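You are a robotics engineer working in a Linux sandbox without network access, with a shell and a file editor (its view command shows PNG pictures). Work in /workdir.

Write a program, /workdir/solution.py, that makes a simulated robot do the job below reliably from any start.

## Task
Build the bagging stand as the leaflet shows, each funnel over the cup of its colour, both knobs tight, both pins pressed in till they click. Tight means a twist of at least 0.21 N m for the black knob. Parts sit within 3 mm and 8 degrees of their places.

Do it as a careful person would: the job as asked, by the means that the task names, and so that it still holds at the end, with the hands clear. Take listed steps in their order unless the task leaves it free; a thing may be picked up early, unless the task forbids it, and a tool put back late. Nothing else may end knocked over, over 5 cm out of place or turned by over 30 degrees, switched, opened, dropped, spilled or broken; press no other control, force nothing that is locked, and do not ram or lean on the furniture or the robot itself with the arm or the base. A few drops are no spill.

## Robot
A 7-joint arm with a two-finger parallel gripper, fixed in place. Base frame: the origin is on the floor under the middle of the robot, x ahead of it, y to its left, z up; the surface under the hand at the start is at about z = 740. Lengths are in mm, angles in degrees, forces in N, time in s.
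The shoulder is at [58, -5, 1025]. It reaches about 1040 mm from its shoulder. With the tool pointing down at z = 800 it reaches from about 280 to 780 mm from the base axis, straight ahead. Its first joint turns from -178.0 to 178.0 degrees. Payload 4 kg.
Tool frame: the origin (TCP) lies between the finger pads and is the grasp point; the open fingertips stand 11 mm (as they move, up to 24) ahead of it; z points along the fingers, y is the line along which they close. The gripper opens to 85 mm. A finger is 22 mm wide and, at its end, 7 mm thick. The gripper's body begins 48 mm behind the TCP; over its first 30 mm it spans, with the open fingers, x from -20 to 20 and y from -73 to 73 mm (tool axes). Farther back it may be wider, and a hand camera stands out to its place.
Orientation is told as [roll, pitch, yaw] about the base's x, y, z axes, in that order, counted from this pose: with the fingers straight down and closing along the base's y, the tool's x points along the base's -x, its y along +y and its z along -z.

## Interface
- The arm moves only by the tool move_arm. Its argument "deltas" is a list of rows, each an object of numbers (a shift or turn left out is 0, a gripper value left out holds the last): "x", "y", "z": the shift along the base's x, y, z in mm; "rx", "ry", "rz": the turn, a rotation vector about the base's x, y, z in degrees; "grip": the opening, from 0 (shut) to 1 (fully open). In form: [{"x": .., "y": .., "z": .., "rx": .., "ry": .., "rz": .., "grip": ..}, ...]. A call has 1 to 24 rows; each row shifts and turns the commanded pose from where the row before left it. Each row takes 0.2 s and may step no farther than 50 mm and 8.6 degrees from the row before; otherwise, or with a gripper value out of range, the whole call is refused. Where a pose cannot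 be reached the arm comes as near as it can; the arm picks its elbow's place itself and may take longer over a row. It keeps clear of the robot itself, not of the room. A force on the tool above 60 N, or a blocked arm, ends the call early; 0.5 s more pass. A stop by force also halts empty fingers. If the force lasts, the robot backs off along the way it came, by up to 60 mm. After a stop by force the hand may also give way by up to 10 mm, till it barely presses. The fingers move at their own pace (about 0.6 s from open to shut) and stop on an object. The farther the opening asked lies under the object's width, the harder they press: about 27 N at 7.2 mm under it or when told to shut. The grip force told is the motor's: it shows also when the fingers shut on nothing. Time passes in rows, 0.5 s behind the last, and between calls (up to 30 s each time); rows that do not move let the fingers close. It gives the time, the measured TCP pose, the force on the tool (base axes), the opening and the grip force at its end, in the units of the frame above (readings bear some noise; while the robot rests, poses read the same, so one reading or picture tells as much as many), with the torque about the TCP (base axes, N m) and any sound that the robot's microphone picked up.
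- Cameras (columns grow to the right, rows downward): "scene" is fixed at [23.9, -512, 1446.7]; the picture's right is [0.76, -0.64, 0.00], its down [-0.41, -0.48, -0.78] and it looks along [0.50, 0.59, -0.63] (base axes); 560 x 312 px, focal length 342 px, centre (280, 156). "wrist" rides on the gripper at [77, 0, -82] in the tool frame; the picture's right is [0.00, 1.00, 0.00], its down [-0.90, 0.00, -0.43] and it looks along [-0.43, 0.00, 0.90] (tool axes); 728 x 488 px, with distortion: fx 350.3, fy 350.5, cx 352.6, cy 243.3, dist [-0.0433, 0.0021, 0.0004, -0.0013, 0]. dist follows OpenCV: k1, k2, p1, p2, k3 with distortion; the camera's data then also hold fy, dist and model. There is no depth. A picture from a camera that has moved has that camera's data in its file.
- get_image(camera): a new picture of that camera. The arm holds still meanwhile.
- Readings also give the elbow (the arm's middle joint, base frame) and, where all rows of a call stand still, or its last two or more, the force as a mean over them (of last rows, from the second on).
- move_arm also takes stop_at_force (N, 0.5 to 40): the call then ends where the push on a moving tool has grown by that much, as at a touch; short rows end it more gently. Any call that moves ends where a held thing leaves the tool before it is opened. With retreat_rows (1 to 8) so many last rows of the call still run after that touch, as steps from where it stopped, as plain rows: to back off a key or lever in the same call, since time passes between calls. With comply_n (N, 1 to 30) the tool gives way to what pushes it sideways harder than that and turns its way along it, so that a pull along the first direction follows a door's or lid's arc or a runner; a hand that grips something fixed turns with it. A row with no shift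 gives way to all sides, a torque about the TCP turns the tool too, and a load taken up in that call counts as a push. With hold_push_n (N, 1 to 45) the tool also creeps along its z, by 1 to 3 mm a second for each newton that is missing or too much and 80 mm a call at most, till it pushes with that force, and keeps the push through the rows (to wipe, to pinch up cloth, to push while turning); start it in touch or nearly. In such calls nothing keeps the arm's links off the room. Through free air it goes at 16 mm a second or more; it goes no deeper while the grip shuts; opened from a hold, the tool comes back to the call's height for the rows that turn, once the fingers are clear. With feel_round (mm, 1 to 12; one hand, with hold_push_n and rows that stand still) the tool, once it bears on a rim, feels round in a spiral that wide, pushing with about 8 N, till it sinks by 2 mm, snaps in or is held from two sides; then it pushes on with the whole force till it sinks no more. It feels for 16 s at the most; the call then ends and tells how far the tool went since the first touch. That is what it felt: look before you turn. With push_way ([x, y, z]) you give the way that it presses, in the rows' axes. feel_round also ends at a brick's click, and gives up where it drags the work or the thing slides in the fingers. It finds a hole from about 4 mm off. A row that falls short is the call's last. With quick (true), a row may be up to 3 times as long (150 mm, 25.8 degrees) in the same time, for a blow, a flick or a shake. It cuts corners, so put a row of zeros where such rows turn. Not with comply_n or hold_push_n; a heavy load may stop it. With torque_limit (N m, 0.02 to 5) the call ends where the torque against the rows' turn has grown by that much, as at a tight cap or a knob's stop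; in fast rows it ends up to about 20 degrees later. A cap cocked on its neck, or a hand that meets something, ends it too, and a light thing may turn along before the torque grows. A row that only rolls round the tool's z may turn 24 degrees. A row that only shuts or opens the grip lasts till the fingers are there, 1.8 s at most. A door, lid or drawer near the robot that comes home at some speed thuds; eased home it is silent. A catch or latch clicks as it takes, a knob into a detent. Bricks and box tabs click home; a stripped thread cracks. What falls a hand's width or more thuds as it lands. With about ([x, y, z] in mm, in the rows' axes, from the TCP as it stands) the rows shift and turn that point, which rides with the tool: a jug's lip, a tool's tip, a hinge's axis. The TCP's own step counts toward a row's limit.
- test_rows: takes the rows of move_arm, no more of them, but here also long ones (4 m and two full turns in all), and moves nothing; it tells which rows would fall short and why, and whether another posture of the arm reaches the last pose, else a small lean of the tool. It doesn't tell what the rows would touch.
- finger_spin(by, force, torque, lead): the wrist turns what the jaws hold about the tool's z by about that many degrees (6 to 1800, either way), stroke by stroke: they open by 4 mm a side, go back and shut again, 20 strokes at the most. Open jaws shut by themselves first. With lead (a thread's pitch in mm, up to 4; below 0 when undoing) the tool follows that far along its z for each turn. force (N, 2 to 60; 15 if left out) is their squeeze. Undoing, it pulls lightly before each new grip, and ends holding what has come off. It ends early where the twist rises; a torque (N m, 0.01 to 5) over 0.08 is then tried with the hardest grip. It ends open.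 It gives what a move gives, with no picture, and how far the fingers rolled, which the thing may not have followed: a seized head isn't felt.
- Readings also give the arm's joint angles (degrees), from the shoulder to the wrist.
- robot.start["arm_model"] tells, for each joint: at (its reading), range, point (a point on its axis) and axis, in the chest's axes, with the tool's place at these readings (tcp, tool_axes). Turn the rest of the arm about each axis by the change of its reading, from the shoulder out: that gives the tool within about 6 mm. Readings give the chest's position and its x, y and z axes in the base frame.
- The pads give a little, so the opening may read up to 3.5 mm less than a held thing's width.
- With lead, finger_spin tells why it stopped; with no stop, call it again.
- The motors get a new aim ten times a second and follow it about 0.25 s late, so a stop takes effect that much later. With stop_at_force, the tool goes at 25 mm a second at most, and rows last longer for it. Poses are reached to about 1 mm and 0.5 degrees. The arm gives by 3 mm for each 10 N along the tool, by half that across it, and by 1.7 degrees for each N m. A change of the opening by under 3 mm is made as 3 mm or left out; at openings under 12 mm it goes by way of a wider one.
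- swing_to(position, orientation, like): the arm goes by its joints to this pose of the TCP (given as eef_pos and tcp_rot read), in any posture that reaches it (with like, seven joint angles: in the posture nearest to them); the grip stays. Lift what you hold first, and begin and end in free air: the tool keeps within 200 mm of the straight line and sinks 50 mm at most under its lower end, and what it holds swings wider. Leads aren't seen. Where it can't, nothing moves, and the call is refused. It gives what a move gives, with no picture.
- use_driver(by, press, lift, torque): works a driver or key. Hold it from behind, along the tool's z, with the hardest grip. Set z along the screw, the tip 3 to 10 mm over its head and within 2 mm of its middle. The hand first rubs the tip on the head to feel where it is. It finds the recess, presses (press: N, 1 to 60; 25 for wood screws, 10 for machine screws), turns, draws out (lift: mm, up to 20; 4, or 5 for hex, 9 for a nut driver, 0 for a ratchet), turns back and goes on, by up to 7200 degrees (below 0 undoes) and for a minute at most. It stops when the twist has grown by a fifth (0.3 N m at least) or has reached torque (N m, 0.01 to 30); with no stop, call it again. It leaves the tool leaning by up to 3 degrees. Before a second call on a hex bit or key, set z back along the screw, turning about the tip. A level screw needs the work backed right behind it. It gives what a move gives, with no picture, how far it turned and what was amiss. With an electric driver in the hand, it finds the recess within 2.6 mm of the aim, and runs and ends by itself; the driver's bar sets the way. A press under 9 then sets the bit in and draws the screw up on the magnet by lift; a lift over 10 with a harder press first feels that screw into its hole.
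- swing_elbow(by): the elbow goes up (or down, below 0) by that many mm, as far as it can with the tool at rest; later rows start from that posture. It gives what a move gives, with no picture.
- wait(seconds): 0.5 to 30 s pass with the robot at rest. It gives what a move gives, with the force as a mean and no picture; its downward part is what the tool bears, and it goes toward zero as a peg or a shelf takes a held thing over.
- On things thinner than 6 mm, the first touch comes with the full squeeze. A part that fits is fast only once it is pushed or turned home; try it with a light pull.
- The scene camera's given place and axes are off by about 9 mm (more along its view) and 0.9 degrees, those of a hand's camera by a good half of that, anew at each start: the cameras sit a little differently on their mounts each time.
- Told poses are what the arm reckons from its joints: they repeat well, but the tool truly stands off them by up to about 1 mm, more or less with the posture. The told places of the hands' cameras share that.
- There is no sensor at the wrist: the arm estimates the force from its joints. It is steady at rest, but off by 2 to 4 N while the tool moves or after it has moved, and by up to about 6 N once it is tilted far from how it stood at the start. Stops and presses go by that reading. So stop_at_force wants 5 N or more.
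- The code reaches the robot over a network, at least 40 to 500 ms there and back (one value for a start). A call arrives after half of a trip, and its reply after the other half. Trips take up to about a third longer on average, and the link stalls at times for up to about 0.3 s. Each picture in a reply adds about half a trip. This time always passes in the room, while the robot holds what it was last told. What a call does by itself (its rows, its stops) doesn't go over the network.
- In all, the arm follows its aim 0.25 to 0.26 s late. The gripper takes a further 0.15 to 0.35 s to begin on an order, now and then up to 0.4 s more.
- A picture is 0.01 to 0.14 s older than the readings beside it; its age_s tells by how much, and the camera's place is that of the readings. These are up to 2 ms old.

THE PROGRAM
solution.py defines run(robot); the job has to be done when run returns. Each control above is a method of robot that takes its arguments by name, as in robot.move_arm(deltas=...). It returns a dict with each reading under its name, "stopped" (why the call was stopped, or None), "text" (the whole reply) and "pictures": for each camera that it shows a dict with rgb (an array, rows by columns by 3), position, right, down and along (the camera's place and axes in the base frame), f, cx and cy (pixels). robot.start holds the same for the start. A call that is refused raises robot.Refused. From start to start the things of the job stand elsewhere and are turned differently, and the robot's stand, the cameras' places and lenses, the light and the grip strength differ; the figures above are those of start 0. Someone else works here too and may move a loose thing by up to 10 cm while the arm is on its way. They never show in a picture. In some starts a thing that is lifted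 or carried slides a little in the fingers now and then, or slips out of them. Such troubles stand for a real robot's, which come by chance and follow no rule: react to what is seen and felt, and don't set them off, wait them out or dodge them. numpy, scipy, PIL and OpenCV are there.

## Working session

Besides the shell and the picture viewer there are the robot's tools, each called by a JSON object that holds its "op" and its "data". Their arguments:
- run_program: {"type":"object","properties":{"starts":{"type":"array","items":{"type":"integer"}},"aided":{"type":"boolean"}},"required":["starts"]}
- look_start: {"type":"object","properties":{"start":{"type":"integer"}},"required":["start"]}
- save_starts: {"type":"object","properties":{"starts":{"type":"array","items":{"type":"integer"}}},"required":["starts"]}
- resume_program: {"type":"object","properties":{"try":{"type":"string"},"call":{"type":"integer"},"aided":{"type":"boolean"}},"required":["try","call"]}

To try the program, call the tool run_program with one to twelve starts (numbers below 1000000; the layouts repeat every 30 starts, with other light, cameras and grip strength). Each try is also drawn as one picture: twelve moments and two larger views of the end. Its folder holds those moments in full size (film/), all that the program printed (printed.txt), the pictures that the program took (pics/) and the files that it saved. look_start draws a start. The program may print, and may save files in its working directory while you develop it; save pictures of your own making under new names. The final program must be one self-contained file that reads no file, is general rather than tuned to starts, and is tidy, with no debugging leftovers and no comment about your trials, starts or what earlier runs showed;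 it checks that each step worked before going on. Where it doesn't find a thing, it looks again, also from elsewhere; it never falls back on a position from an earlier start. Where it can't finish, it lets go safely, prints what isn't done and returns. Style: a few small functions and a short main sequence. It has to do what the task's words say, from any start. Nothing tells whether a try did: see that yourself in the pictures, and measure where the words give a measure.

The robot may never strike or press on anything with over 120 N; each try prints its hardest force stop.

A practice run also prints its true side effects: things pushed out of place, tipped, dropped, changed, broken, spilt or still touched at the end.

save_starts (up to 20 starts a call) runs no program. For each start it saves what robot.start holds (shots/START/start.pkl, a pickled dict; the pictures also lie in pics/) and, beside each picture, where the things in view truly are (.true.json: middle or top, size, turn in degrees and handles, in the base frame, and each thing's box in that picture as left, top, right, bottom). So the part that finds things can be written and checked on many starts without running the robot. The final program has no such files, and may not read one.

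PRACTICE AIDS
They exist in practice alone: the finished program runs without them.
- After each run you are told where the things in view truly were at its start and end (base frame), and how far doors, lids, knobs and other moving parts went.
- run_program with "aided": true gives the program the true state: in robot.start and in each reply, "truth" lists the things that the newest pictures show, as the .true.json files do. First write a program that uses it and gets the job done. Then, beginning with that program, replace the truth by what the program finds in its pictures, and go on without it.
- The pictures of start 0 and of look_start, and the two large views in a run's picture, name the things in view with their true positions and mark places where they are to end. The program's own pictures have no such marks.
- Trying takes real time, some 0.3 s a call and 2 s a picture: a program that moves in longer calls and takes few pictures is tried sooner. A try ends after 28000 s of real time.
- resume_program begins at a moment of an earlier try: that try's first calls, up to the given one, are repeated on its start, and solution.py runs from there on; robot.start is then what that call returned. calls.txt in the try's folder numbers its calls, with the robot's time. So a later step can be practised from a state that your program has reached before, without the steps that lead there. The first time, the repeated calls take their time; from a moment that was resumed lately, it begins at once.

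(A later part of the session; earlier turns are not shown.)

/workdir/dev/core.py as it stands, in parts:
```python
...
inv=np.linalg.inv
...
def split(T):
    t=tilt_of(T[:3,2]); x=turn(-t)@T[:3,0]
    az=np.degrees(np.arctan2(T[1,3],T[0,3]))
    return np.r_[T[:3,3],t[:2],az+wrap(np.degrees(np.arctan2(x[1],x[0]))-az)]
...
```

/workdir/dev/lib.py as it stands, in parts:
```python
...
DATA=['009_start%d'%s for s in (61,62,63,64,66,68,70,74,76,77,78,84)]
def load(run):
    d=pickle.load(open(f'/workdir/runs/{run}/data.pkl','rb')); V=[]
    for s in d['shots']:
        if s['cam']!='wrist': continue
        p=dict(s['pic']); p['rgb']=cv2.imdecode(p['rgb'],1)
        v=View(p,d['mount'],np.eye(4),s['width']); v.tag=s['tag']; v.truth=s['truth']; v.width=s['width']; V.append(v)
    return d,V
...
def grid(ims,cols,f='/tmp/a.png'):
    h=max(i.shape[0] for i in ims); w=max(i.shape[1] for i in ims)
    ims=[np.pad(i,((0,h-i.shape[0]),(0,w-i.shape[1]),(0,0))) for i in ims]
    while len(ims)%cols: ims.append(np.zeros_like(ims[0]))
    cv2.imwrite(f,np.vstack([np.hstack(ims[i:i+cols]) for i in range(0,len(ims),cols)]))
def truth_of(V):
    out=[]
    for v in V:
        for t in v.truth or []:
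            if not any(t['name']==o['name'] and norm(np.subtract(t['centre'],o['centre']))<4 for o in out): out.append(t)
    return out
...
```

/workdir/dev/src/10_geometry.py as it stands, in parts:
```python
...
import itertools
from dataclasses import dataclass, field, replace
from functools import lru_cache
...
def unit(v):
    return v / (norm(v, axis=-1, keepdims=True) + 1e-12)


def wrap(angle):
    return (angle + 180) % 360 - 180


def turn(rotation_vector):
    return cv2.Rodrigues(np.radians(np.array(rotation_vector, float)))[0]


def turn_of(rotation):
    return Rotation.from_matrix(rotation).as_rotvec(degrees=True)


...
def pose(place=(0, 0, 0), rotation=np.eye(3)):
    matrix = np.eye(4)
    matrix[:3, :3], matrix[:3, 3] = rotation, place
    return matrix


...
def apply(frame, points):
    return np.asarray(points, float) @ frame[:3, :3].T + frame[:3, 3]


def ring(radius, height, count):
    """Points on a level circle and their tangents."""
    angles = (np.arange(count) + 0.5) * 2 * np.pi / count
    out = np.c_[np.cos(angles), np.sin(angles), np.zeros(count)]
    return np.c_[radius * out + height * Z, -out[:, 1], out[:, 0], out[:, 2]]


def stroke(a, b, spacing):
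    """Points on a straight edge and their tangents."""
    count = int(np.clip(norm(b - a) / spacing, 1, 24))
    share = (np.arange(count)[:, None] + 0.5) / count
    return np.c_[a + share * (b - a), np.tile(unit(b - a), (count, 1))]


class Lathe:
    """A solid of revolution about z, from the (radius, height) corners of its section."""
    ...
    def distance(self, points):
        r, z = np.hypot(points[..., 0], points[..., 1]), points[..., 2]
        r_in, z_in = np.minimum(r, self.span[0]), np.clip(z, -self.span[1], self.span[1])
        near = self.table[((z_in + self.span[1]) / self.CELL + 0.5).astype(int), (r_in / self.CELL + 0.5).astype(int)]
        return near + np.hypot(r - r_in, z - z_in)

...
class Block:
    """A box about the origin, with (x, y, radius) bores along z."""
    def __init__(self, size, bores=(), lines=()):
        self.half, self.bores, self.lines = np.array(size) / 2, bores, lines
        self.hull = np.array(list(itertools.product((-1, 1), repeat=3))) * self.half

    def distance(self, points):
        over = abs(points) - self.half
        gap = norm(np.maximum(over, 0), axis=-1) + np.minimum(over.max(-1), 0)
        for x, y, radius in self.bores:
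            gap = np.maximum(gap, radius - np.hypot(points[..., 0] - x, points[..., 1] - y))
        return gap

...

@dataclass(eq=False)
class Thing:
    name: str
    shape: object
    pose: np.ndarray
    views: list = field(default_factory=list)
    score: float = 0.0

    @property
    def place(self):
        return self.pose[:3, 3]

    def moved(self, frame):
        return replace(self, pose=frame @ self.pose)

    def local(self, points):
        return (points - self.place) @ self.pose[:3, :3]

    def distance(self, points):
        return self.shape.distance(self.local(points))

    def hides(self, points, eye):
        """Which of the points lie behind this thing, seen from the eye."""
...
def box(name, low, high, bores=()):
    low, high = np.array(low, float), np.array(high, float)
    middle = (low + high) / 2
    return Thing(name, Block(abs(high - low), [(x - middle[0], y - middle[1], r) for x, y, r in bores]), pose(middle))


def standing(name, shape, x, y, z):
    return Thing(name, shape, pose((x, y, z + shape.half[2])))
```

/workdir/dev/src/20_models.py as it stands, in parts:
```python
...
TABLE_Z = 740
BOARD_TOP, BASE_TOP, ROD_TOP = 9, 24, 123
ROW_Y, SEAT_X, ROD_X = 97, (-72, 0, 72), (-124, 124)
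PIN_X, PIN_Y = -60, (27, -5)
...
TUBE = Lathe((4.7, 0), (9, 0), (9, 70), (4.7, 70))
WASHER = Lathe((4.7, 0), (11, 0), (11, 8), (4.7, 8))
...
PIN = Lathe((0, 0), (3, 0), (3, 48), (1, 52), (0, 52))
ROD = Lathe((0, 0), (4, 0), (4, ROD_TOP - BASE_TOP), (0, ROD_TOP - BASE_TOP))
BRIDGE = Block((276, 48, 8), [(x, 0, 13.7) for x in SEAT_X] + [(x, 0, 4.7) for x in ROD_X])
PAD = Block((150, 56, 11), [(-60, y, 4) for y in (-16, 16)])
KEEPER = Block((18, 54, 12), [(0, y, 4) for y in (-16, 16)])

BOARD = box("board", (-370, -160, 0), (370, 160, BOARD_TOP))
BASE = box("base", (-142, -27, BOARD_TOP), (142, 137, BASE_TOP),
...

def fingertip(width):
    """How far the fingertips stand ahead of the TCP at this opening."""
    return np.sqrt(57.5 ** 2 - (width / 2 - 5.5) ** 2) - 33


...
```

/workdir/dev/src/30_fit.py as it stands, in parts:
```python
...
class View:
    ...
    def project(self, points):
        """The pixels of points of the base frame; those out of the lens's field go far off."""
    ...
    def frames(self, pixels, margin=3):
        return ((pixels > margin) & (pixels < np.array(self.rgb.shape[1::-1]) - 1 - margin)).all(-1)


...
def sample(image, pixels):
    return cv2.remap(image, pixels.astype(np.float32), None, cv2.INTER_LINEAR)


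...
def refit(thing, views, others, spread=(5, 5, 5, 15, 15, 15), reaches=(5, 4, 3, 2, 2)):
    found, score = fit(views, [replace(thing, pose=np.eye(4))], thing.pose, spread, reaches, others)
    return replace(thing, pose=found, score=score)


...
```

View /tmp/a.png

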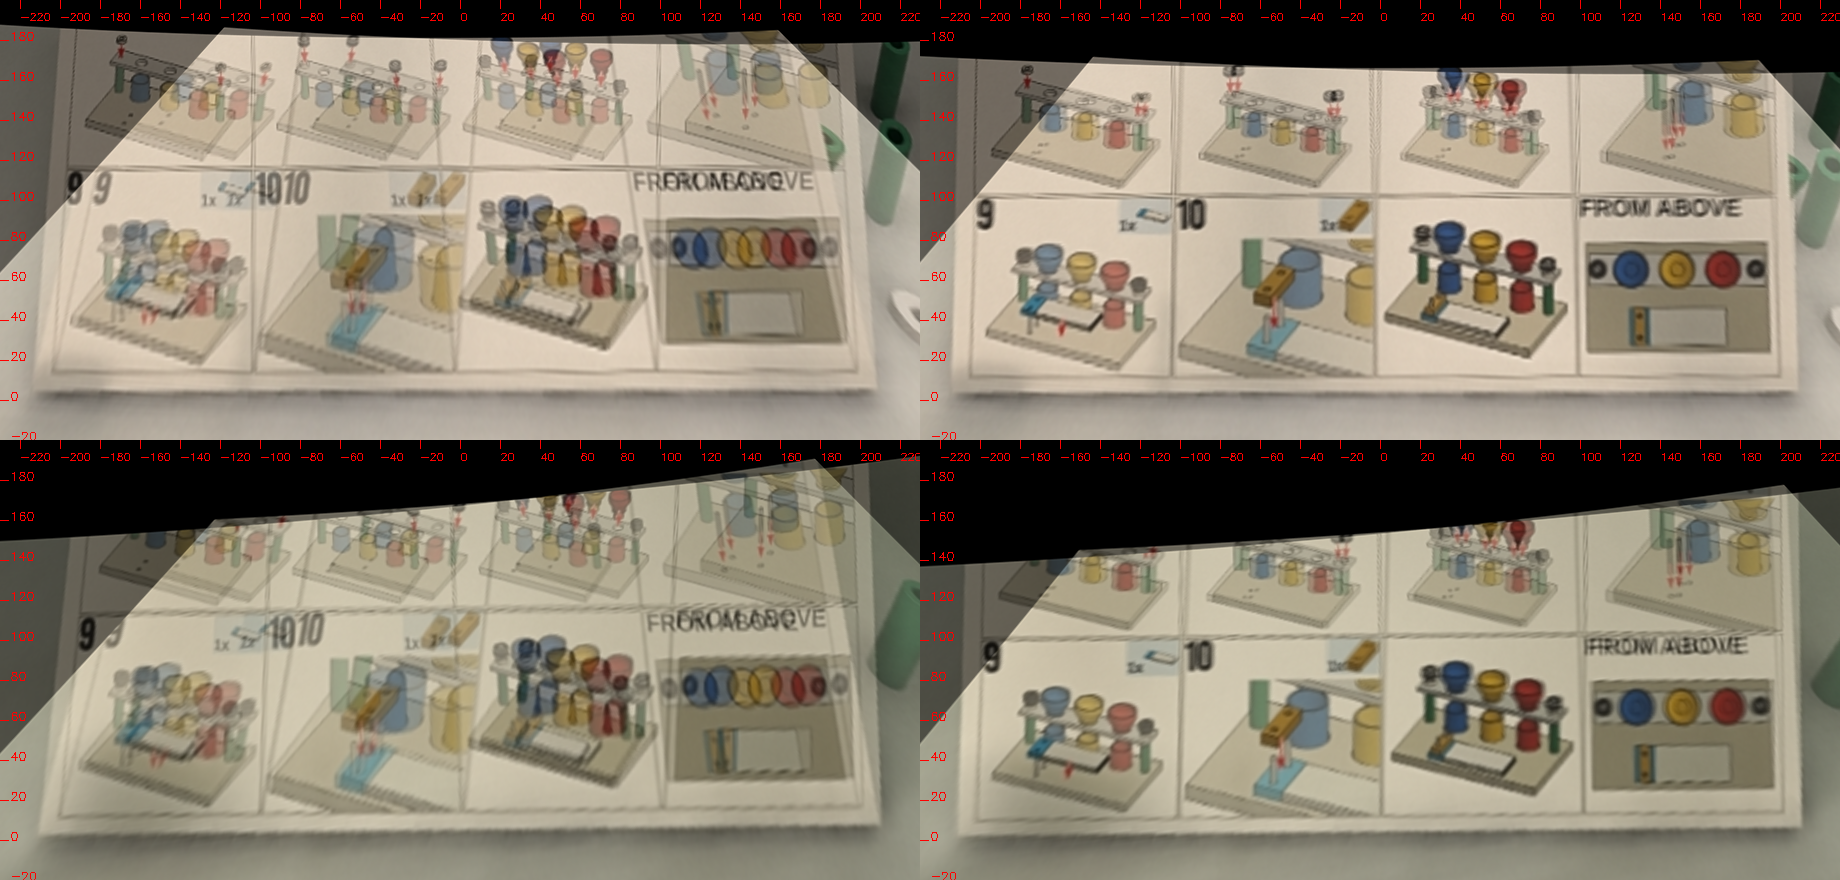

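```bash
cd /workdir
cat >> dev/lib.py <<'E'
def quick(i):
    d,V=load(DATA[i]); B,C=pickle.load(open('/workdir/dev/cal.pkl','rb'))[i]
    for v in V: v.camera=v.told@C
    return d,V,B,C
E
cat > /tmp/t.py <<'E'
exec(open('/workdir/dev/lib.py').read())
from collections import defaultdict
ST=defaultdict(list)
for i in range(12):
    d,V,B,C=quick(i); T=truth_of(V)
    P={}
    for t in T:
        if t['tilt']>1: continue
        n=t['name']; sh={'cup':CUP,'funnel':FUNNEL,'tube':TUBE,'washer':WASHER,'knob':KNOB,'bar':KEEPER}.get(n.split()[-1])
        if sh is None: continue
        R=turn((t['yaw']+(0 if t['size'][0]<t['size'][1] else 90))*Z)
        th=Thing(n,sh,pose(t['centre'],R)); P.setdefault(n,[]).append(th)
    reg={'wood':apply(B,[(x,y,9) for x in range(-150,170,10) for y in (-45,-140,150)]),'rack':apply(B,[(x,y,31) for x in (-310,-300,-290) for y in (-25,-15,-5,70,80)]),
      'base':apply(B,[(x,y,24) for x in range(-30,120,10) for y in (0,20,40)]),'table':apply(B,[(x,-190,0) for x in range(-300,300,10)]+[(-470,y,0) for y in range(-100,200,10)]),
      'cyan':apply(B,[(x,y,28) for x in (190,210) for y in (-115,-110,-105)]),'padw':apply(B,[(x,y,28) for x in (240,280,320) for y in (-120,-110,-100)]),'bridge':apply(B,[(x,y,29) for x in (-100,-36,36,100) for y in (-115,-100,-85)])}
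    base=[]
    for v in V:
        if v.tag!='survey': continue
        def px(p):
            u=v.project(p); ok=v.frames(u)&~np.any([h.hides(p,v.eye) for h in v.hand],0); u=u[ok].round().astype(int); return v.smooth[u[:,1],u[:,0]]
        for k,p in reg.items(): ST[k].append(px(p))
        base.append(px(reg['base']))
        for n,L in P.items():
            for th in L:
                g=np.random.uniform(-1,1,(400,3))*th.shape.half*.8; g=g[(th.shape.distance(g)<1)]
                if 'washer' in n: g=ring(8,4,30)[:,:3]
                ST[n].append(px(apply(th.pose,g)))
    print(DATA[i],[np.median(b,0).round() for b in base if len(b)>10][::2])
for k,L in ST.items():
    a=np.vstack(L); h=cv2.cvtColor(a[None]/255,cv2.COLOR_RGB2HSV)[0]; h[:,0]=(h[:,0]+60)%360-60
    print(f'{k:22s}',len(a),*[np.percentile(h[:,j],[3,15,50,85,97]).round(2) for j in range(3)])
E
python /tmp/t.py
```

```text
009_start61 [array([203., 191., 169.], dtype=float32), array([211., 198., 178.], dtype=float32), array([212., 200., 176.], dtype=float32), array([214., 201., 178.], dtype=float32)]
009_start62 [array([167., 169., 153.], dtype=float32), array([169., 171., 154.], dtype=float32), array([163., 164., 149.], dtype=float32), array([167., 170., 152.], dtype=float32)]
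009_start63 [array([136., 131., 110.], dtype=float32), array([157., 152., 131.], dtype=float32), array([180., 174., 149.], dtype=float32), array([166., 162., 138.], dtype=float32)]
009_start64 [array([221., 198., 165.], dtype=float32), array([208., 186., 154.], dtype=float32), array([206., 184., 154.], dtype=float32)]
009_start66 [array([190., 183., 166.], dtype=float32), array([200., 193., 173.], dtype=float32), array([175., 170., 153.], dtype=float32), array([193., 186., 167.], dtype=float32)]
009_start68 [array([193., 195., 173.], dtype=float32), array([212., 214., 190.], dtype=float32), array([176., 179., 160.], dtype=float32), array([196., 198., 176.], dtype=float32)]
009_start70 [array([181., 176., 156.], dtype=float32), array([194., 188., 169.], dtype=float32), array([187., 180., 161.], dtype=float32), array([200., 194., 174.], dtype=float32)]
009_start74 [array([204., 202., 175.], dtype=float32), array([191., 189., 165.], dtype=float32), array([202., 200., 174.], dtype=float32), array([205., 203., 177.], dtype=float32)]
009_start76 [array([138., 132., 111.], dtype=float32), array([171., 164., 141.], dtype=float32), array([184., 175., 153.], dtype=float32), array([171., 165., 142.], dtype=float32)]
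009_start77 [array([165., 166., 143.], dtype=float32), array([162., 163., 141.], dtype=float32), array([148., 150., 130.], dtype=float32), array([147., 149., 128.], dtype=float32)]
009_start78 [array([201., 178., 146.], dtype=float32), array([210., 187., 153.], dtype=float32), array([203., 179., 146.], dtype=float32)]
009_start84 [array([255., 255., 255.], dtype=float32), array([255., 255., 255.], dtype=float32), array([255., 255., 251.], dtype=float32), array([255., 255., 255.], dtype=float32)]
wood                   4907 [29.42 31.16 34.04 37.67 40.22] [0.32 0.37 0.41 0.47 0.53] [0.43 0.49 0.62 0.73 1.  ]
rack                   525 [24.6  26.95 29.58 32.14 33.06] [0.4  0.43 0.45 0.49 0.59] [0.29 0.36 0.47 0.54 0.68]
base                   3477 [ 34.31  36.21  48.48  66.22 165.44] [0.   0.1  0.14 0.19 0.28] [0.55 0.64 0.76 0.86 1.  ]
table                  3043 [12.23 38.45 55.82 88.7  98.67] [0.03 0.06 0.1  0.18 0.7 ] [0.44 0.58 0.69 0.8  1.  ]
cyan                   320 [187.53 193.02 196.14 197.87 198.46] [0.43 0.56 0.61 0.63 0.65] [0.56 0.59 0.66 0.77 1.  ]
padw                   420 [ 32.75  35.44  60.18 104.77 136.53] [0.   0.05 0.08 0.11 0.21] [0.65 0.72 0.81 0.91 1.  ]
bridge                 634 [ 27.16  46.95  83.2  137.14 172.62] [0.   0.03 0.06 0.09 0.13] [0.46 0.61 0.73 0.92 1.  ]
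blue catch cup         2287 [ 21.95 212.78 215.86 220.99 233.24] [0.11 0.29 0.53 0.85 0.91] [0.13 0.19 0.32 0.53 0.68]
blue stand funnel      1800 [210.16 213.03 214.79 216.39 219.83] [0.18 0.46 0.68 0.82 0.86] [0.15 0.2  0.29 0.45 0.59]
yellow catch cup       1589 [37.97 40.71 42.93 45.32 47.56] [0.44 0.63 0.79 0.95 0.98] [0.25 0.33 0.52 0.76 0.92]
yellow stand funnel    2205 [36.47 39.86 42.26 45.08 47.14] [0.55 0.68 0.85 0.94 0.98] [0.23 0.28 0.42 0.65 0.86]
red catch cup          846 [ 2.68  4.47  9.54 14.47 22.74] [0.48 0.61 0.76 0.91 0.95] [0.18 0.24 0.45 0.6  0.71]
red stand funnel       1762 [ 2.79  3.61  5.3   9.4  15.77] [0.55 0.69 0.83 0.91 0.96] [0.17 0.22 0.33 0.54 0.74]
spacer tube            15379 [ 38.51  89.29 128.02 137.27 142.42] [0.16 0.28 0.4  0.5  0.56] [0.15 0.28 0.38 0.54 0.77]
thick washer           1745 [30.54 36.06 50.29 69.35 87.15] [0.   0.01 0.11 0.18 0.23] [0.58 0.67 0.77 1.   1.  ]
black knob             17657 [-44.68  26.4   53.92 110.16 144.62] [0.02 0.04 0.08 0.2  0.36] [0.05 0.15 0.22 0.35 0.7 ]
brass keeper bar       10965 [36.46 42.61 45.19 49.98 59.94] [0.09 0.63 0.73 0.79 0.92] [0.23 0.39 0.56 0.88 1.  ]
```

```bash
cd /workdir && cat > /tmp/t.py <<'E'
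exec(open('/workdir/dev/lib.py').read())
ims=[]
for i in (11,3):
    d,V,B,C=quick(i); V=[v for v in V if v.tag=='survey']
    ims+=[cv2.resize(v.rgb[...,::-1],None,fx=.8,fy=.8,interpolation=cv2.INTER_AREA) for v in (V[0],V[4],V[6])]
grid(ims,3)
import glob
for s in range(40):
    p=pickle.load(open(f'shots/{s}/start.pkl','rb'))['pictures']['wrist']['rgb']; print(s,int(np.median(p)),round((p.min(2)>250).mean(),2),end=' | ')
E
python /tmp/t.py
```

```text
Traceback (most recent call last):
  File "/tmp/t.py", line 5, in <module>
    ims+=[cv2.resize(v.rgb[...,::-1],None,fx=.8,fy=.8,interpolation=cv2.INTER_AREA) for v in (V[0],V[4],V[6])]
                                                                                                        ~^^^
IndexError: list index out of range
```

View /tmp/a.png

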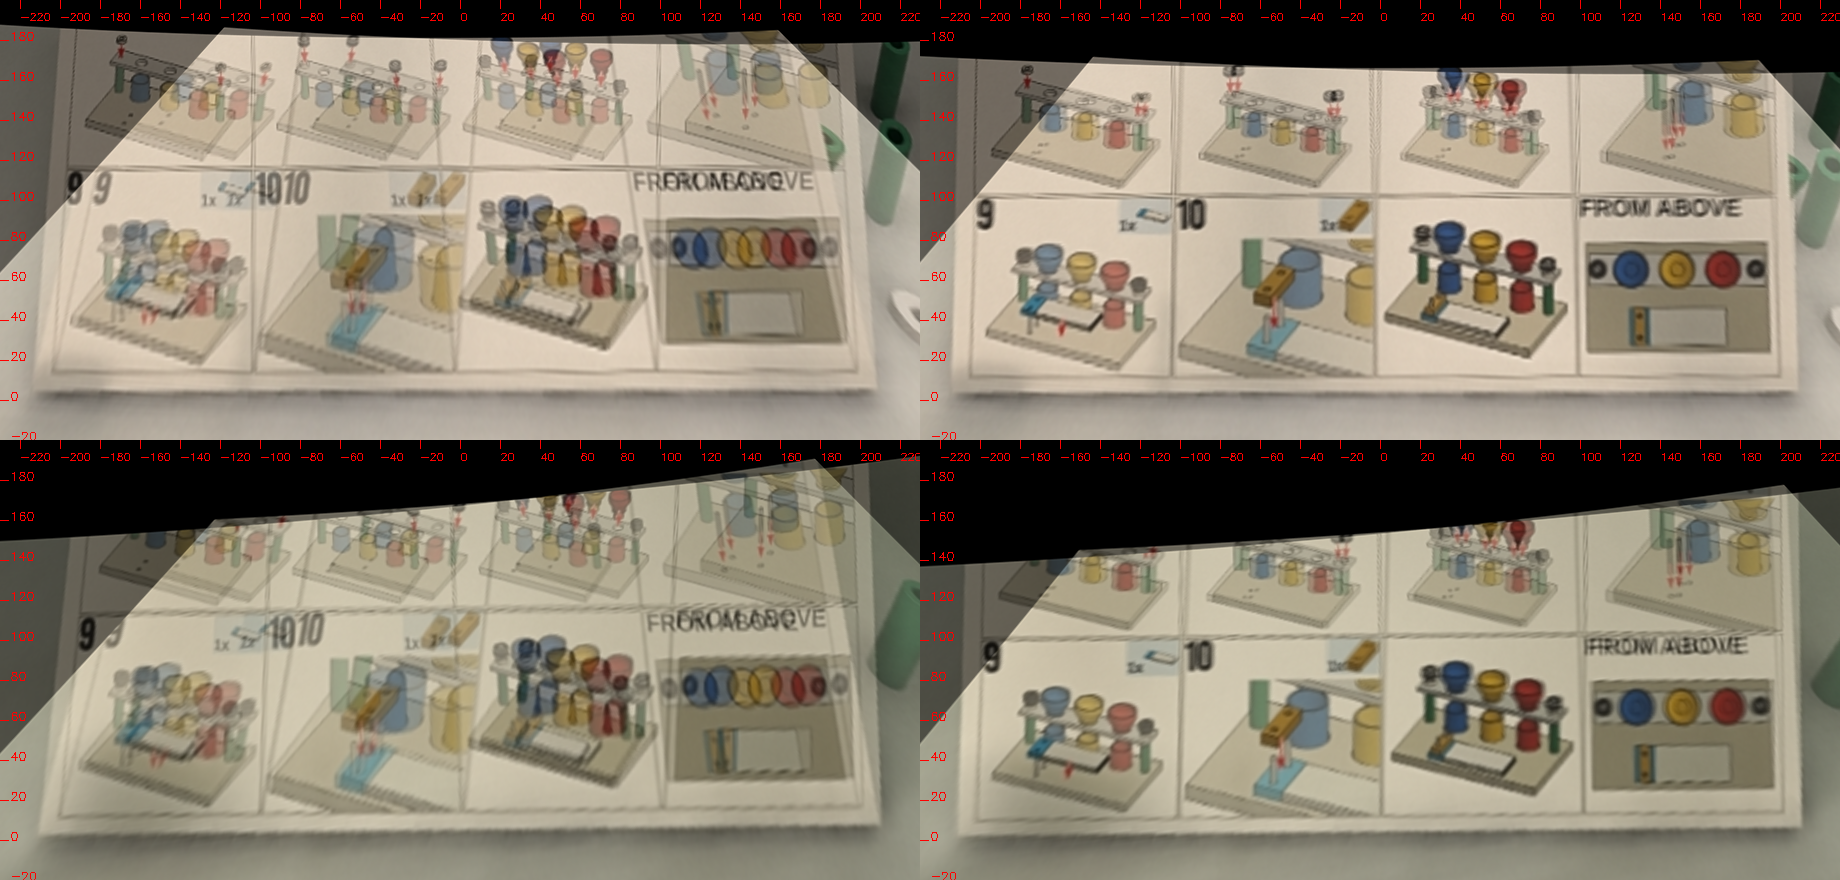

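```bash
cd /workdir && sed -i 's/(V\[0\],V\[4\],V\[6\])/(V[0],V[-4],V[-2])/' /tmp/t.py && python /tmp/t.py
```

```text
0 149 0.0 | 1 132 0.0 | 2 129 0.0 | 3 131 0.0 | 4 112 0.0 | 5 152 0.0 | 6 153 0.0 | 7 137 0.0 | 8 156 0.0 | 9 161 0.0 | 10 154 0.0 | 11 118 0.0 | 12 133 0.0 | 13 164 0.02 | 14 140 0.0 | 15 151 0.02 | 16 158 0.0 | 17 154 0.0 | 18 117 0.0 | 19 132 0.0 | 20 162 0.01 | 21 140 0.01 | 22 175 0.03 | 23 179 0.03 | 24 194 0.03 | 25 151 0.02 | 26 141 0.0 | 27 153 0.0 | 28 182 0.0 | 29 151 0.0 | 30 115 0.0 | 31 154 0.0 | 32 130 0.0 | 33 140 0.0 | 34 160 0.0 | 35 145 0.0 | 36 124 0.0 | 37 147 0.0 | 38 136 0.0 | 39 171 0.0 | 
```

View /tmp/a.png

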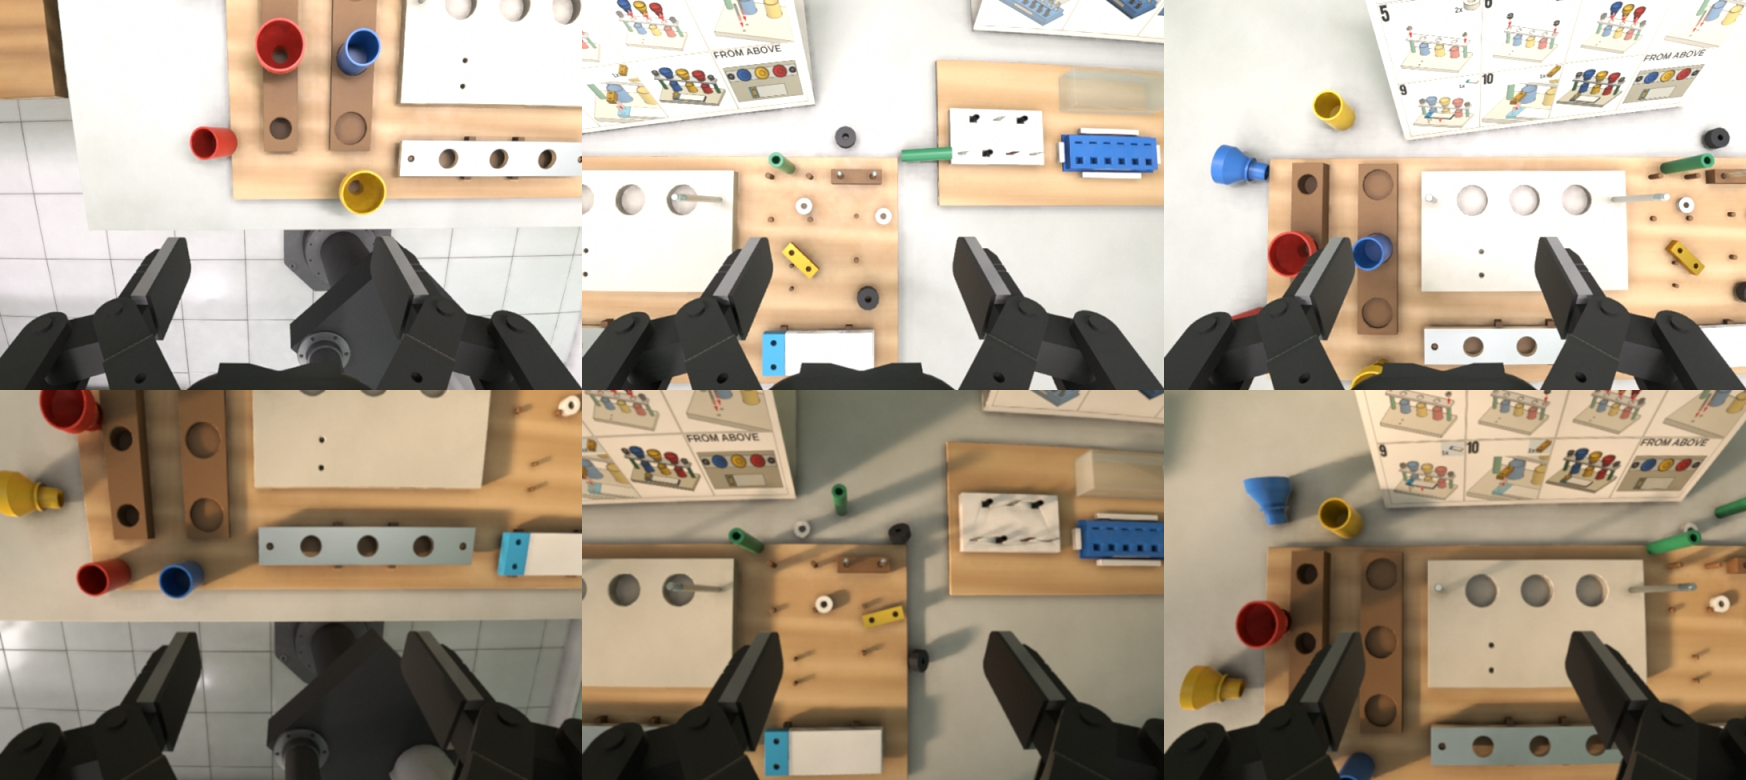

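```bash
cd /workdir && python - <<'E'
f='dev/src/20_models.py'; s=open(f).read()
a=s.index('BOARD = box('); b=s.index('def fingertip')
s=s[:a]+'''TABLE = box("table", (-2000, -2000, -100), (2000, 2000, 0))
BOARD = box("board", (-370, -160, 0), (370, 160, BOARD_TOP))
BASE = box("base", (-142, -27, BOARD_TOP), (142, 137, BASE_TOP),
           [(x, ROW_Y, 21.3) for x in SEAT_X] + [(PIN_X, y, 3.2) for y in PIN_Y])
RODS = [standing("rod", ROD, x, ROW_Y, BASE_TOP) for x in ROD_X]
RACKS = [box("rack", (-322, -90, BOARD_TOP), (-278, 150, 31), [(-300, y, 13.7) for y in (-60, 30, 120)]),
         box("rack", (-233, -90, BOARD_TOP), (-177, 150, 17), [(-205, y, 21.3) for y in (-60, 30, 120)]),
         box("rack", (275, 120, BOARD_TOP), (345, 140, 24.5), [(x, 130, 3.8) for x in (288, 332)])]
PEGS = [standing("peg", Lathe((0, 0), (radius, 0), (radius, height), (0, height)), x, y, BOARD_TOP)
        for radius, height, places in ((3.8, 20, [(190, 130), (245, 130)]), (3.8, 4, [(190, 70), (245, 70)]),
                                       (3.6, 6, [(310, 75), (310, 13)]), (2.7, 6, [(220, 6), (220, -26)]))
        for x, y in places]
CLEATS = ([box("cleat", (x - 5, -130, BOARD_TOP), (x + 5, -70, 21)) for x in (-36, 36)]
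          + [box("cleat", (x - 5, -143, BOARD_TOP), (x + 5, -77, 17)) for x in (210, 300)])
LANDMARKS = [BOARD, BASE, *RODS, *RACKS, *PEGS]
NEXT_BENCH = [box("neighbour", (450, 20, 0), (900, 330, 35)), box("neighbour", (450, 280, 0), (900, 500, 270))]

# The leaflet's frame lies on the table under the middle of its lower edge; the sheet leans back from there.
LEAFLET_SLOPE = pose((0, 0, 2), turn(62 * X))
LEAFLET_GRID = ([((x, -140, 1), (x, 126, 1)) for x in (-203, -101.5, 0, 101.5, 203)]
                + [((-203, y, 1), (203, y, 1)) for y in (-140, -51, 37)])
LEAFLET = Thing("leaflet", Block((420, 297, 2), lines=LEAFLET_GRID), LEAFLET_SLOPE @ pose((0, 148.5, -1)))
BEHIND_LEAFLET = Thing("leaflet", Block((420, 297, 200)), LEAFLET_SLOPE @ pose((0, 148.5, -102)))
FUNNELS_ON_LEAFLET = [apply(LEAFLET_SLOPE, ring(5, 0, 12)[:, :3] + (x, 62, 0)) for x in (127, 150, 173)]


'''+s[b:]
s=s.replace('''ROD = Lathe((0, 0), (4, 0), (4, ROD_TOP - BASE_TOP), (0, ROD_TOP - BASE_TOP))''','''ROD = Lathe((0, 0), (4, 0), (4, ROD_TOP - BASE_TOP - 1.5), (2.8, ROD_TOP - BASE_TOP), (0, ROD_TOP - BASE_TOP))''')
s=s.replace('PAD = Block((150, 56, 11), [(-60, y, 4) for y in (-16, 16)])','PAD = Block((150, 56, 11), [(-60, y, 3.8) for y in (-16, 16)], [((-45, -28, 5.5), (-45, 28, 5.5))])')
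s=s.replace('KEEPER = Block((18, 54, 12), [(0, y, 4) for y in (-16, 16)])','KEEPER = Block((18, 54, 12), [(0, y, 3.8) for y in (-16, 16)])')
open(f,'w').write(s)
E
cat > dev/src/40_find.py <<'E'
# ---------------------------------------------------------------- finding things

def neutral_colours(view):
    """The picture as hue, saturation and brightness, with its grey surfaces made neutral and 1 bright."""
    pixels = view.smooth[::4, ::4].reshape(-1, 3)
    grey = pixels[(pixels.min(1) > 0.68 * pixels.max(1)) & (pixels.min(1) > 80)]
    return cv2.cvtColor(view.smooth / np.median(np.r_[grey, [[160] * 3]], 0).astype(np.float32), cv2.COLOR_RGB2HSV)


def ring_mean(image, inner, outer):
    radii = np.hypot(*np.mgrid[-outer:outer + 1, -outer:outer + 1])
    kernel = ((radii >= inner) & (radii <= outer)).astype(np.float32)
    return cv2.filter2D(image, -1, kernel / kernel.sum())


def washer_mask(view, saturation):
    """Where a survey picture shows something small and paler than its surroundings, or a pale ring."""
    pale = np.log(view.smooth.min(2) + 20)
    disc = cv2.getStructuringElement(cv2.MORPH_ELLIPSE, (31, 31))
    spots = (cv2.morphologyEx(pale, cv2.MORPH_TOPHAT, disc) > 0.13) & (saturation < 0.22)
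    face = ring_mean(pale, 6, 8)
    rings = ((face - ring_mean(pale, 0, 3) > 0.15) & (face - ring_mean(pale, 11, 14) > -0.01)
             & (ring_mean(saturation, 6, 8) < 0.15))
    rings = cv2.dilate(rings.astype(np.uint8), cv2.getStructuringElement(cv2.MORPH_ELLIPSE, (17, 17)))
    return cv2.morphologyEx(spots.astype(np.uint8), cv2.MORPH_CLOSE, np.ones((7, 7))) | rings


@lru_cache(maxsize=24)
def colour_masks(view):
    hue, saturation, brightness = np.moveaxis(neutral_colours(view), 2, 0)

    def tinted(middle, spread, least):
        return (abs(wrap(hue - middle)) < spread) & (saturation > least)

    fingers = np.zeros(hue.shape, np.uint8)
    for part in view.hand:
        cv2.fillConvexPoly(fingers, cv2.convexHull(view.project(part.corners).astype(np.int32)), 1)
    masks = dict(red=tinted(-4, 19, 0.48), yellow=tinted(50, 14, 0.48), blue=tinted(228, 24, 0.28),
                 green=tinted(138, 40, 0.2), wood=tinted(28, 12, 0.17), black=(brightness < 0.5) & (saturation < 0.35),
                 white=washer_mask(view, saturation))
    free = 1 - cv2.dilate(fingers, np.ones((11, 11)))
    return {colour: (mask * free).astype(np.float32) for colour, mask in dict(masks, free=1).items()}


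def colour_at(view, colour, points):
    """Whether the picture shows the colour at these points of the base frame."""
    pixels = view.project(points).astype(np.float32)
    flat = np.pad(pixels.reshape(-1, 2), ((0, -(pixels.size // 2) % 1024), (0, 0))).reshape(-1, 1024, 2)
    return sample(colour_masks(view)[colour], flat).ravel()[:pixels.size // 2].reshape(pixels.shape[:-1])


def find_board(views):
    """Matches the outline of the board's bare wood with the views. Gives its pose and how well it matches."""
    cell = 5
    x, y = np.meshgrid(np.arange(-300, 1200, cell), np.arange(-800, 1000, cell))
    ground = np.stack([x, y, np.full(x.shape, TABLE_Z + BOARD_TOP)], -1)
    votes = sum(2 * colour_at(view, "wood", ground) - colour_at(view, "free", ground) for view in views)
    around = np.stack([*np.meshgrid(*[np.arange(-450, 451, cell)] * 2), np.full((181, 181), 15)], -1)
    best = (0, None)
    for yaw in range(0, 360, 3):
        points = around @ turn(yaw * Z)
        outside = BOARD.distance(points - 10 * Z)
        wood = (outside < 0) & (BASE.distance(points) > 0)
        pattern = (2.0 * wood - (outside < 35)).astype(np.float32)
        match = cv2.filter2D(np.clip(votes, -1, 1), -1, pattern, borderType=cv2.BORDER_CONSTANT) / abs(pattern).sum()
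        if match.max() > best[0]:
            best = (match.max(), pose(ground.reshape(-1, 3)[match.argmax()] - BOARD_TOP * Z, turn(yaw * Z)))
    return best[1], best[0]


def slide_search(views, thing, frame, ranges, others=()):
    """Slides the frame that carries a thing over x, y and yaw ranges, to where its edges show best."""
    shifts = np.array([(x, y, 0) for x in ranges[0] for y in ranges[1]], float)
    scores = np.zeros((len(ranges[2]), len(shifts)))
    for view in views:
        edges = thing.shape.edges(thing.moved(frame).local(view.eye))
        edges = edges[np.linspace(0, len(edges) - 1, 150).astype(int)]
        dx, dy = [cv2.Sobel(view.smooth, -1, *order, scale=1 / 8) for order in ((1, 0), (0, 1))]
        slant = np.dstack([(dx * dx - dy * dy).sum(2), 2 * (dx * dy).sum(2)]) * colour_masks(view)["free"][..., None]
        slant = cv2.GaussianBlur(slant / (norm(slant, axis=2, keepdims=True) + 20), (0, 0), 2)
        for row, yaw in zip(scores, ranges[2]):
            placed = frame @ pose(rotation=turn(yaw * Z)) @ thing.pose
            points = apply(placed, edges[:, :3])
            along = unit(view.project(apply(placed, edges[:, :3] + edges[:, 3:])) - view.project(points))
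            wanted = np.c_[along[:, 1] ** 2 - along[:, 0] ** 2, -2 * along[:, 0] * along[:, 1]]
            row += (sample(slant, view.project(points + (shifts @ frame[:3, :3].T)[:, None])) * wanted).sum((1, 2))
    yaw, shift = np.unravel_index(scores.argmax(), scores.shape)
    start = frame @ pose(shifts[shift], turn(ranges[2][yaw] * Z))
    return fit(views, [thing], start, (8, 8, 1, 0.1, 0.1, 4), (6, 4, 3, 2, 2), others)


def find_leaflet(views, board):
    ranges = np.arange(-120, 121, 4), np.arange(-50, 51, 3), np.arange(-12, 12.1, 1)
    return slide_search(views, LEAFLET, board @ pose((0, 215, 0)), ranges)


def read_colour_order(views, leaflet):
    """The funnels' colours from left to right in the leaflet's picture from above."""
    def shown(order):
        return sum(colour_at(view, colour, apply(leaflet, spot)).sum()
                   for view in views for colour, spot in zip(order, FUNNELS_ON_LEAFLET))
    return max(itertools.permutations(("blue", "yellow", "red")), key=shown)


@lru_cache(maxsize=None)
def attitudes(shape):
    """The ways in which a part may be turned as it lies about."""
    if isinstance(shape, Block):
        return [turn(yaw * Z) @ turn(pitch * X) @ turn(roll * Y)
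                for yaw in range(0, 180, 12) for pitch in (0, -18, 18) for roll in (0, -25, 25, 90)]
    tilts = (0, 18, 36, 54, 72, 90) + (() if shape in (TUBE, WASHER, PIN) else (110, 135, 180))
    return [turn(yaw * Z) @ turn(tilt * Y) for tilt in tilts
            for yaw in np.linspace(0, 360, 1 + int(23 * np.sin(np.radians(tilt))), endpoint=False)]


class Space:
    """A grid of points in the board's frame; tells how well each agrees with a colour in the views."""
    CELL = 3

    def __init__(self, views, board, low, high, blockers):
        self.views, self.board, self.blockers = views, board, blockers
        axes = [np.arange(a, b, self.CELL, dtype=np.float32) for a, b in zip(low, high)]
        self.points = apply(board, np.stack(np.meshgrid(*axes, indexing="ij"), -1))
        self.pixels = [view.project(self.points.reshape(len(axes[0]), -1, 3)).astype(np.float32) for view in views]

    @lru_cache(maxsize=1)
    def agreement(self, colour):
        hits = sum(sample(colour_masks(view)[colour], pixels) for view, pixels in zip(self.views, self.pixels))
        hits = hits.reshape(self.points.shape[:3])
        likely = hits > 1
        points, seen = self.points[likely], 0.3
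        for view in self.views if len(points) else ():
            hidden = np.any([thing.hides(points, view.eye) for thing in self.blockers], 0)
            hit = colour_at(view, colour, points)
            others = sum(colour_at(view, other, points) for other in {"red", "yellow", "blue", "green"} - {colour})
            hits[likely] -= hit * hidden
            seen = seen + np.maximum(colour_at(view, "free", points) - 0.7 * others, hit) * ~hidden
        hits[likely] /= seen
        return hits * likely

    def guesses(self, shape, colour, taken):
        """For each spot of that colour, the poses that keep most of the shape inside it."""
        agreement = self.agreement(colour)
        core = ndimage.uniform_filter(agreement, max(3, int(1.2 * shape.half.min() / self.CELL) | 1))
        cells = np.argwhere(core > 0.5)
        for thing in taken:
            cells = cells[norm(self.points[tuple(cells.T)] - thing.place, axis=1) > thing.shape.half[:2].min() + 4]
        cells = cells[np.argsort(-core[tuple(cells.T)])[:5000]]
        skin = shape.rims[np.linspace(0, len(shape.rims) - 1, 70).astype(int), :3]
        skin = np.r_[skin * (1 - 1.5 / shape.half), skin[::3] * (0.8, 0.8, 0.3)]
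        padded, turns = np.pad(agreement, 16), attitudes(shape)
        strides = np.array(padded.strides) // padded.itemsize
        cover = np.array([padded.ravel()[((cells + 16) @ strides)[:, None]
                                         + np.round(skin @ way.T / self.CELL).astype(int) @ strides].mean(1)
                          for way in turns])
        while cover.size and cover.max() > 0.4:
            near = norm(cells - cells[cover.max(0).argmax()], axis=1) * self.CELL < 0.8 * shape.half.max()
            local, cells_near = cover[:, near], cells[near]
            ranked = sorted({0, *np.argsort(-local.max(1))[:6]})
            yield [pose(self.points[tuple(cells_near[local[k].argmax()])], self.board[:3, :3] @ turns[k]) for k in ranked]
            cover, cells = cover[:, ~near], cells[~near]


def colour_share(thing, views, others):
    """How much of a thing shows in its colour."""
    points = apply(thing.pose, thing.shape.rims[:, :3] * (1 - 1.5 / thing.shape.half))
    shown = [~np.any([other.hides(points, view.eye) for other in others], 0) for view in views]
    hits, seen = [sum((colour_at(view, colour, points) * part).sum() for view, part in zip(views, shown))
                  for colour in (thing.colour, "free")]
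    return hits / (seen + 10)


def find_part(space, part, known):
    """The best match for a part among the spots of its colour that no known thing takes up, or None."""
    found = []
    for guesses in itertools.islice(space.guesses(part.shape, part.colour, [k for k in known if k.colour]), 5):
        spot = guesses[0][:3, 3]
        views = [view for view in space.views if colour_at(view, "free", spot[None])[0] > 0.5]
        others = [thing for thing in known if thing.distance(spot) < 120]
        tries = [refit(replace(part, pose=guess), views, others, reaches=(5, 4, 3)) for guess in guesses]
        best = refit(max(tries, key=lambda thing: thing.score), views, others, reaches=(3, 2, 2))
        found.append(replace(best, score=best.score * colour_share(best, views, others)))
    return max(found, key=lambda thing: thing.score, default=None)


E
python - <<'E'
f='/workdir/dev/src/10_geometry.py'; s=open(f).read()
s=s.replace('''    views: list = field(default_factory=list)
    score: float = 0.0
''','''    colour: str = ""
    score: float = 0.0
''').replace('from dataclasses import dataclass, field, replace','from dataclasses import dataclass, replace')
s=s.replace('''    def moved(self, frame):''','''    @property
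    def corners(self):
        return apply(self.pose, self.shape.hull)

    def moved(self, frame):''')
a=s.index('        self.half, self.bores, self.lines'); b=s.index('@dataclass')
s=s[:a]+'''        self.half, self.bores = np.array(size) / 2, bores
        self.hull = np.array(list(itertools.product((-1, 1), repeat=3))) * self.half
        pairs = [(a, b) for a, b in itertools.combinations(self.hull, 2) if np.count_nonzero(a - b) == 1]
        rims = [stroke(np.array(a, float), np.array(b, float), 2.5) for a, b in [*pairs, *lines]]
        for (x, y, radius), side in itertools.product(bores, (-1, 1)):
            rims.append(ring(radius, side * self.half[2], int(np.clip(2.2 * radius, 16, 32))) + [x, y, 0, 0, 0, 0])
        self.rims = np.vstack(rims)

    def distance(self, points):
        over = abs(points) - self.half
        gap = norm(np.maximum(over, 0), axis=-1) + np.minimum(over.max(-1), 0)
        for x, y, radius in self.bores:
            gap = np.maximum(gap, radius - np.hypot(points[..., 0] - x, points[..., 1] - y))
        return gap

    def edges(self, eye):
        return self.rims


'''+s[b:]
open(f,'w').write(s)
E
cat > /tmp/t.py <<'E'
exec(open('/workdir/dev/lib.py').read())
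for i in range(12):
    d,V,B,C=quick(i); O=[v for v in V if v.tag=='over']
    t0=time.time()
    if O:
        O[0].camera=O[0].told
        b,s=find_board(O); e=inv(B)@b; print(DATA[i],'board',round(s,2),e[:3,3].round(),turn_of(e[:3,:3]).round(1),round(time.time()-t0,1),end=' ')
    S=[v for v in V if v.tag=='survey'][-4:]; t0=time.time()
    L,s=find_leaflet(S,B); e=inv(B)@L; print('leaflet',round(s,2),e[:3,3].round(),turn_of(e[:3,:3]).round(1),read_colour_order(S,L),round(time.time()-t0,1))
E
python /tmp/t.py
```

```text
009_start61 board 0.44 [-2. -0. -1.] [-0.2 -0.  -0.1] 1.1 leaflet 0.71 [ -8. 209.   1.] [-0.4  0.   0.9] ('blue', 'yellow', 'red') 1.7
leaflet 0.7 [  4. 221.   1.] [-0.3 -0.  -1.2] ('blue', 'yellow', 'red') 1.6
leaflet 0.68 [-44. 223.   0.] [-0.2  0.1 -5.6] ('blue', 'yellow', 'red') 1.6
leaflet 0.65 [  7. 220.   1.] [-0.2  0.   1.4] ('blue', 'yellow', 'red') 1.7
leaflet 0.73 [ 56. 230.   1.] [-0.3  0.1  6.2] ('blue', 'yellow', 'red') 1.7
009_start68 board 0.63 [-2.  7.  1.] [-0.   0.1  0.1] 1.1 leaflet 0.52 [ -7. 184.  -1.] [ 0.3  0.  -1.8] ('blue', 'yellow', 'red') 1.6
leaflet 0.68 [  1. 243.   1.] [-0.1 -0.1 -4.1] ('blue', 'yellow', 'red') 1.6
009_start74 board 0.66 [-0. -1. -2.] [-0.1  0.1 -0. ] 1.1 leaflet 0.67 [ 81. 228.   1.] [-0.2  0.  -8.3] ('blue', 'yellow', 'red') 1.6
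009_start76 board 0.49 [9. 5. 0.] [-0.   0.1 -0. ] 1.1 leaflet 0.56 [-45. 208.  -2.] [ 0.3 -0.1  1.6] ('blue', 'yellow', 'red') 1.6
leaflet 0.61 [  0. 232.  -2.] [ 0.3 -0.1 -7.9] ('blue', 'yellow', 'red') 1.6
leaflet 0.65 [ 15. 201.   1.] [-0.4  0.   1.5] ('blue', 'yellow', 'red') 1.6
leaflet 0.35 [ 41. 213.  -0.] [ 0.  -0.1  7.2] ('blue', 'yellow', 'red') 1.6
```

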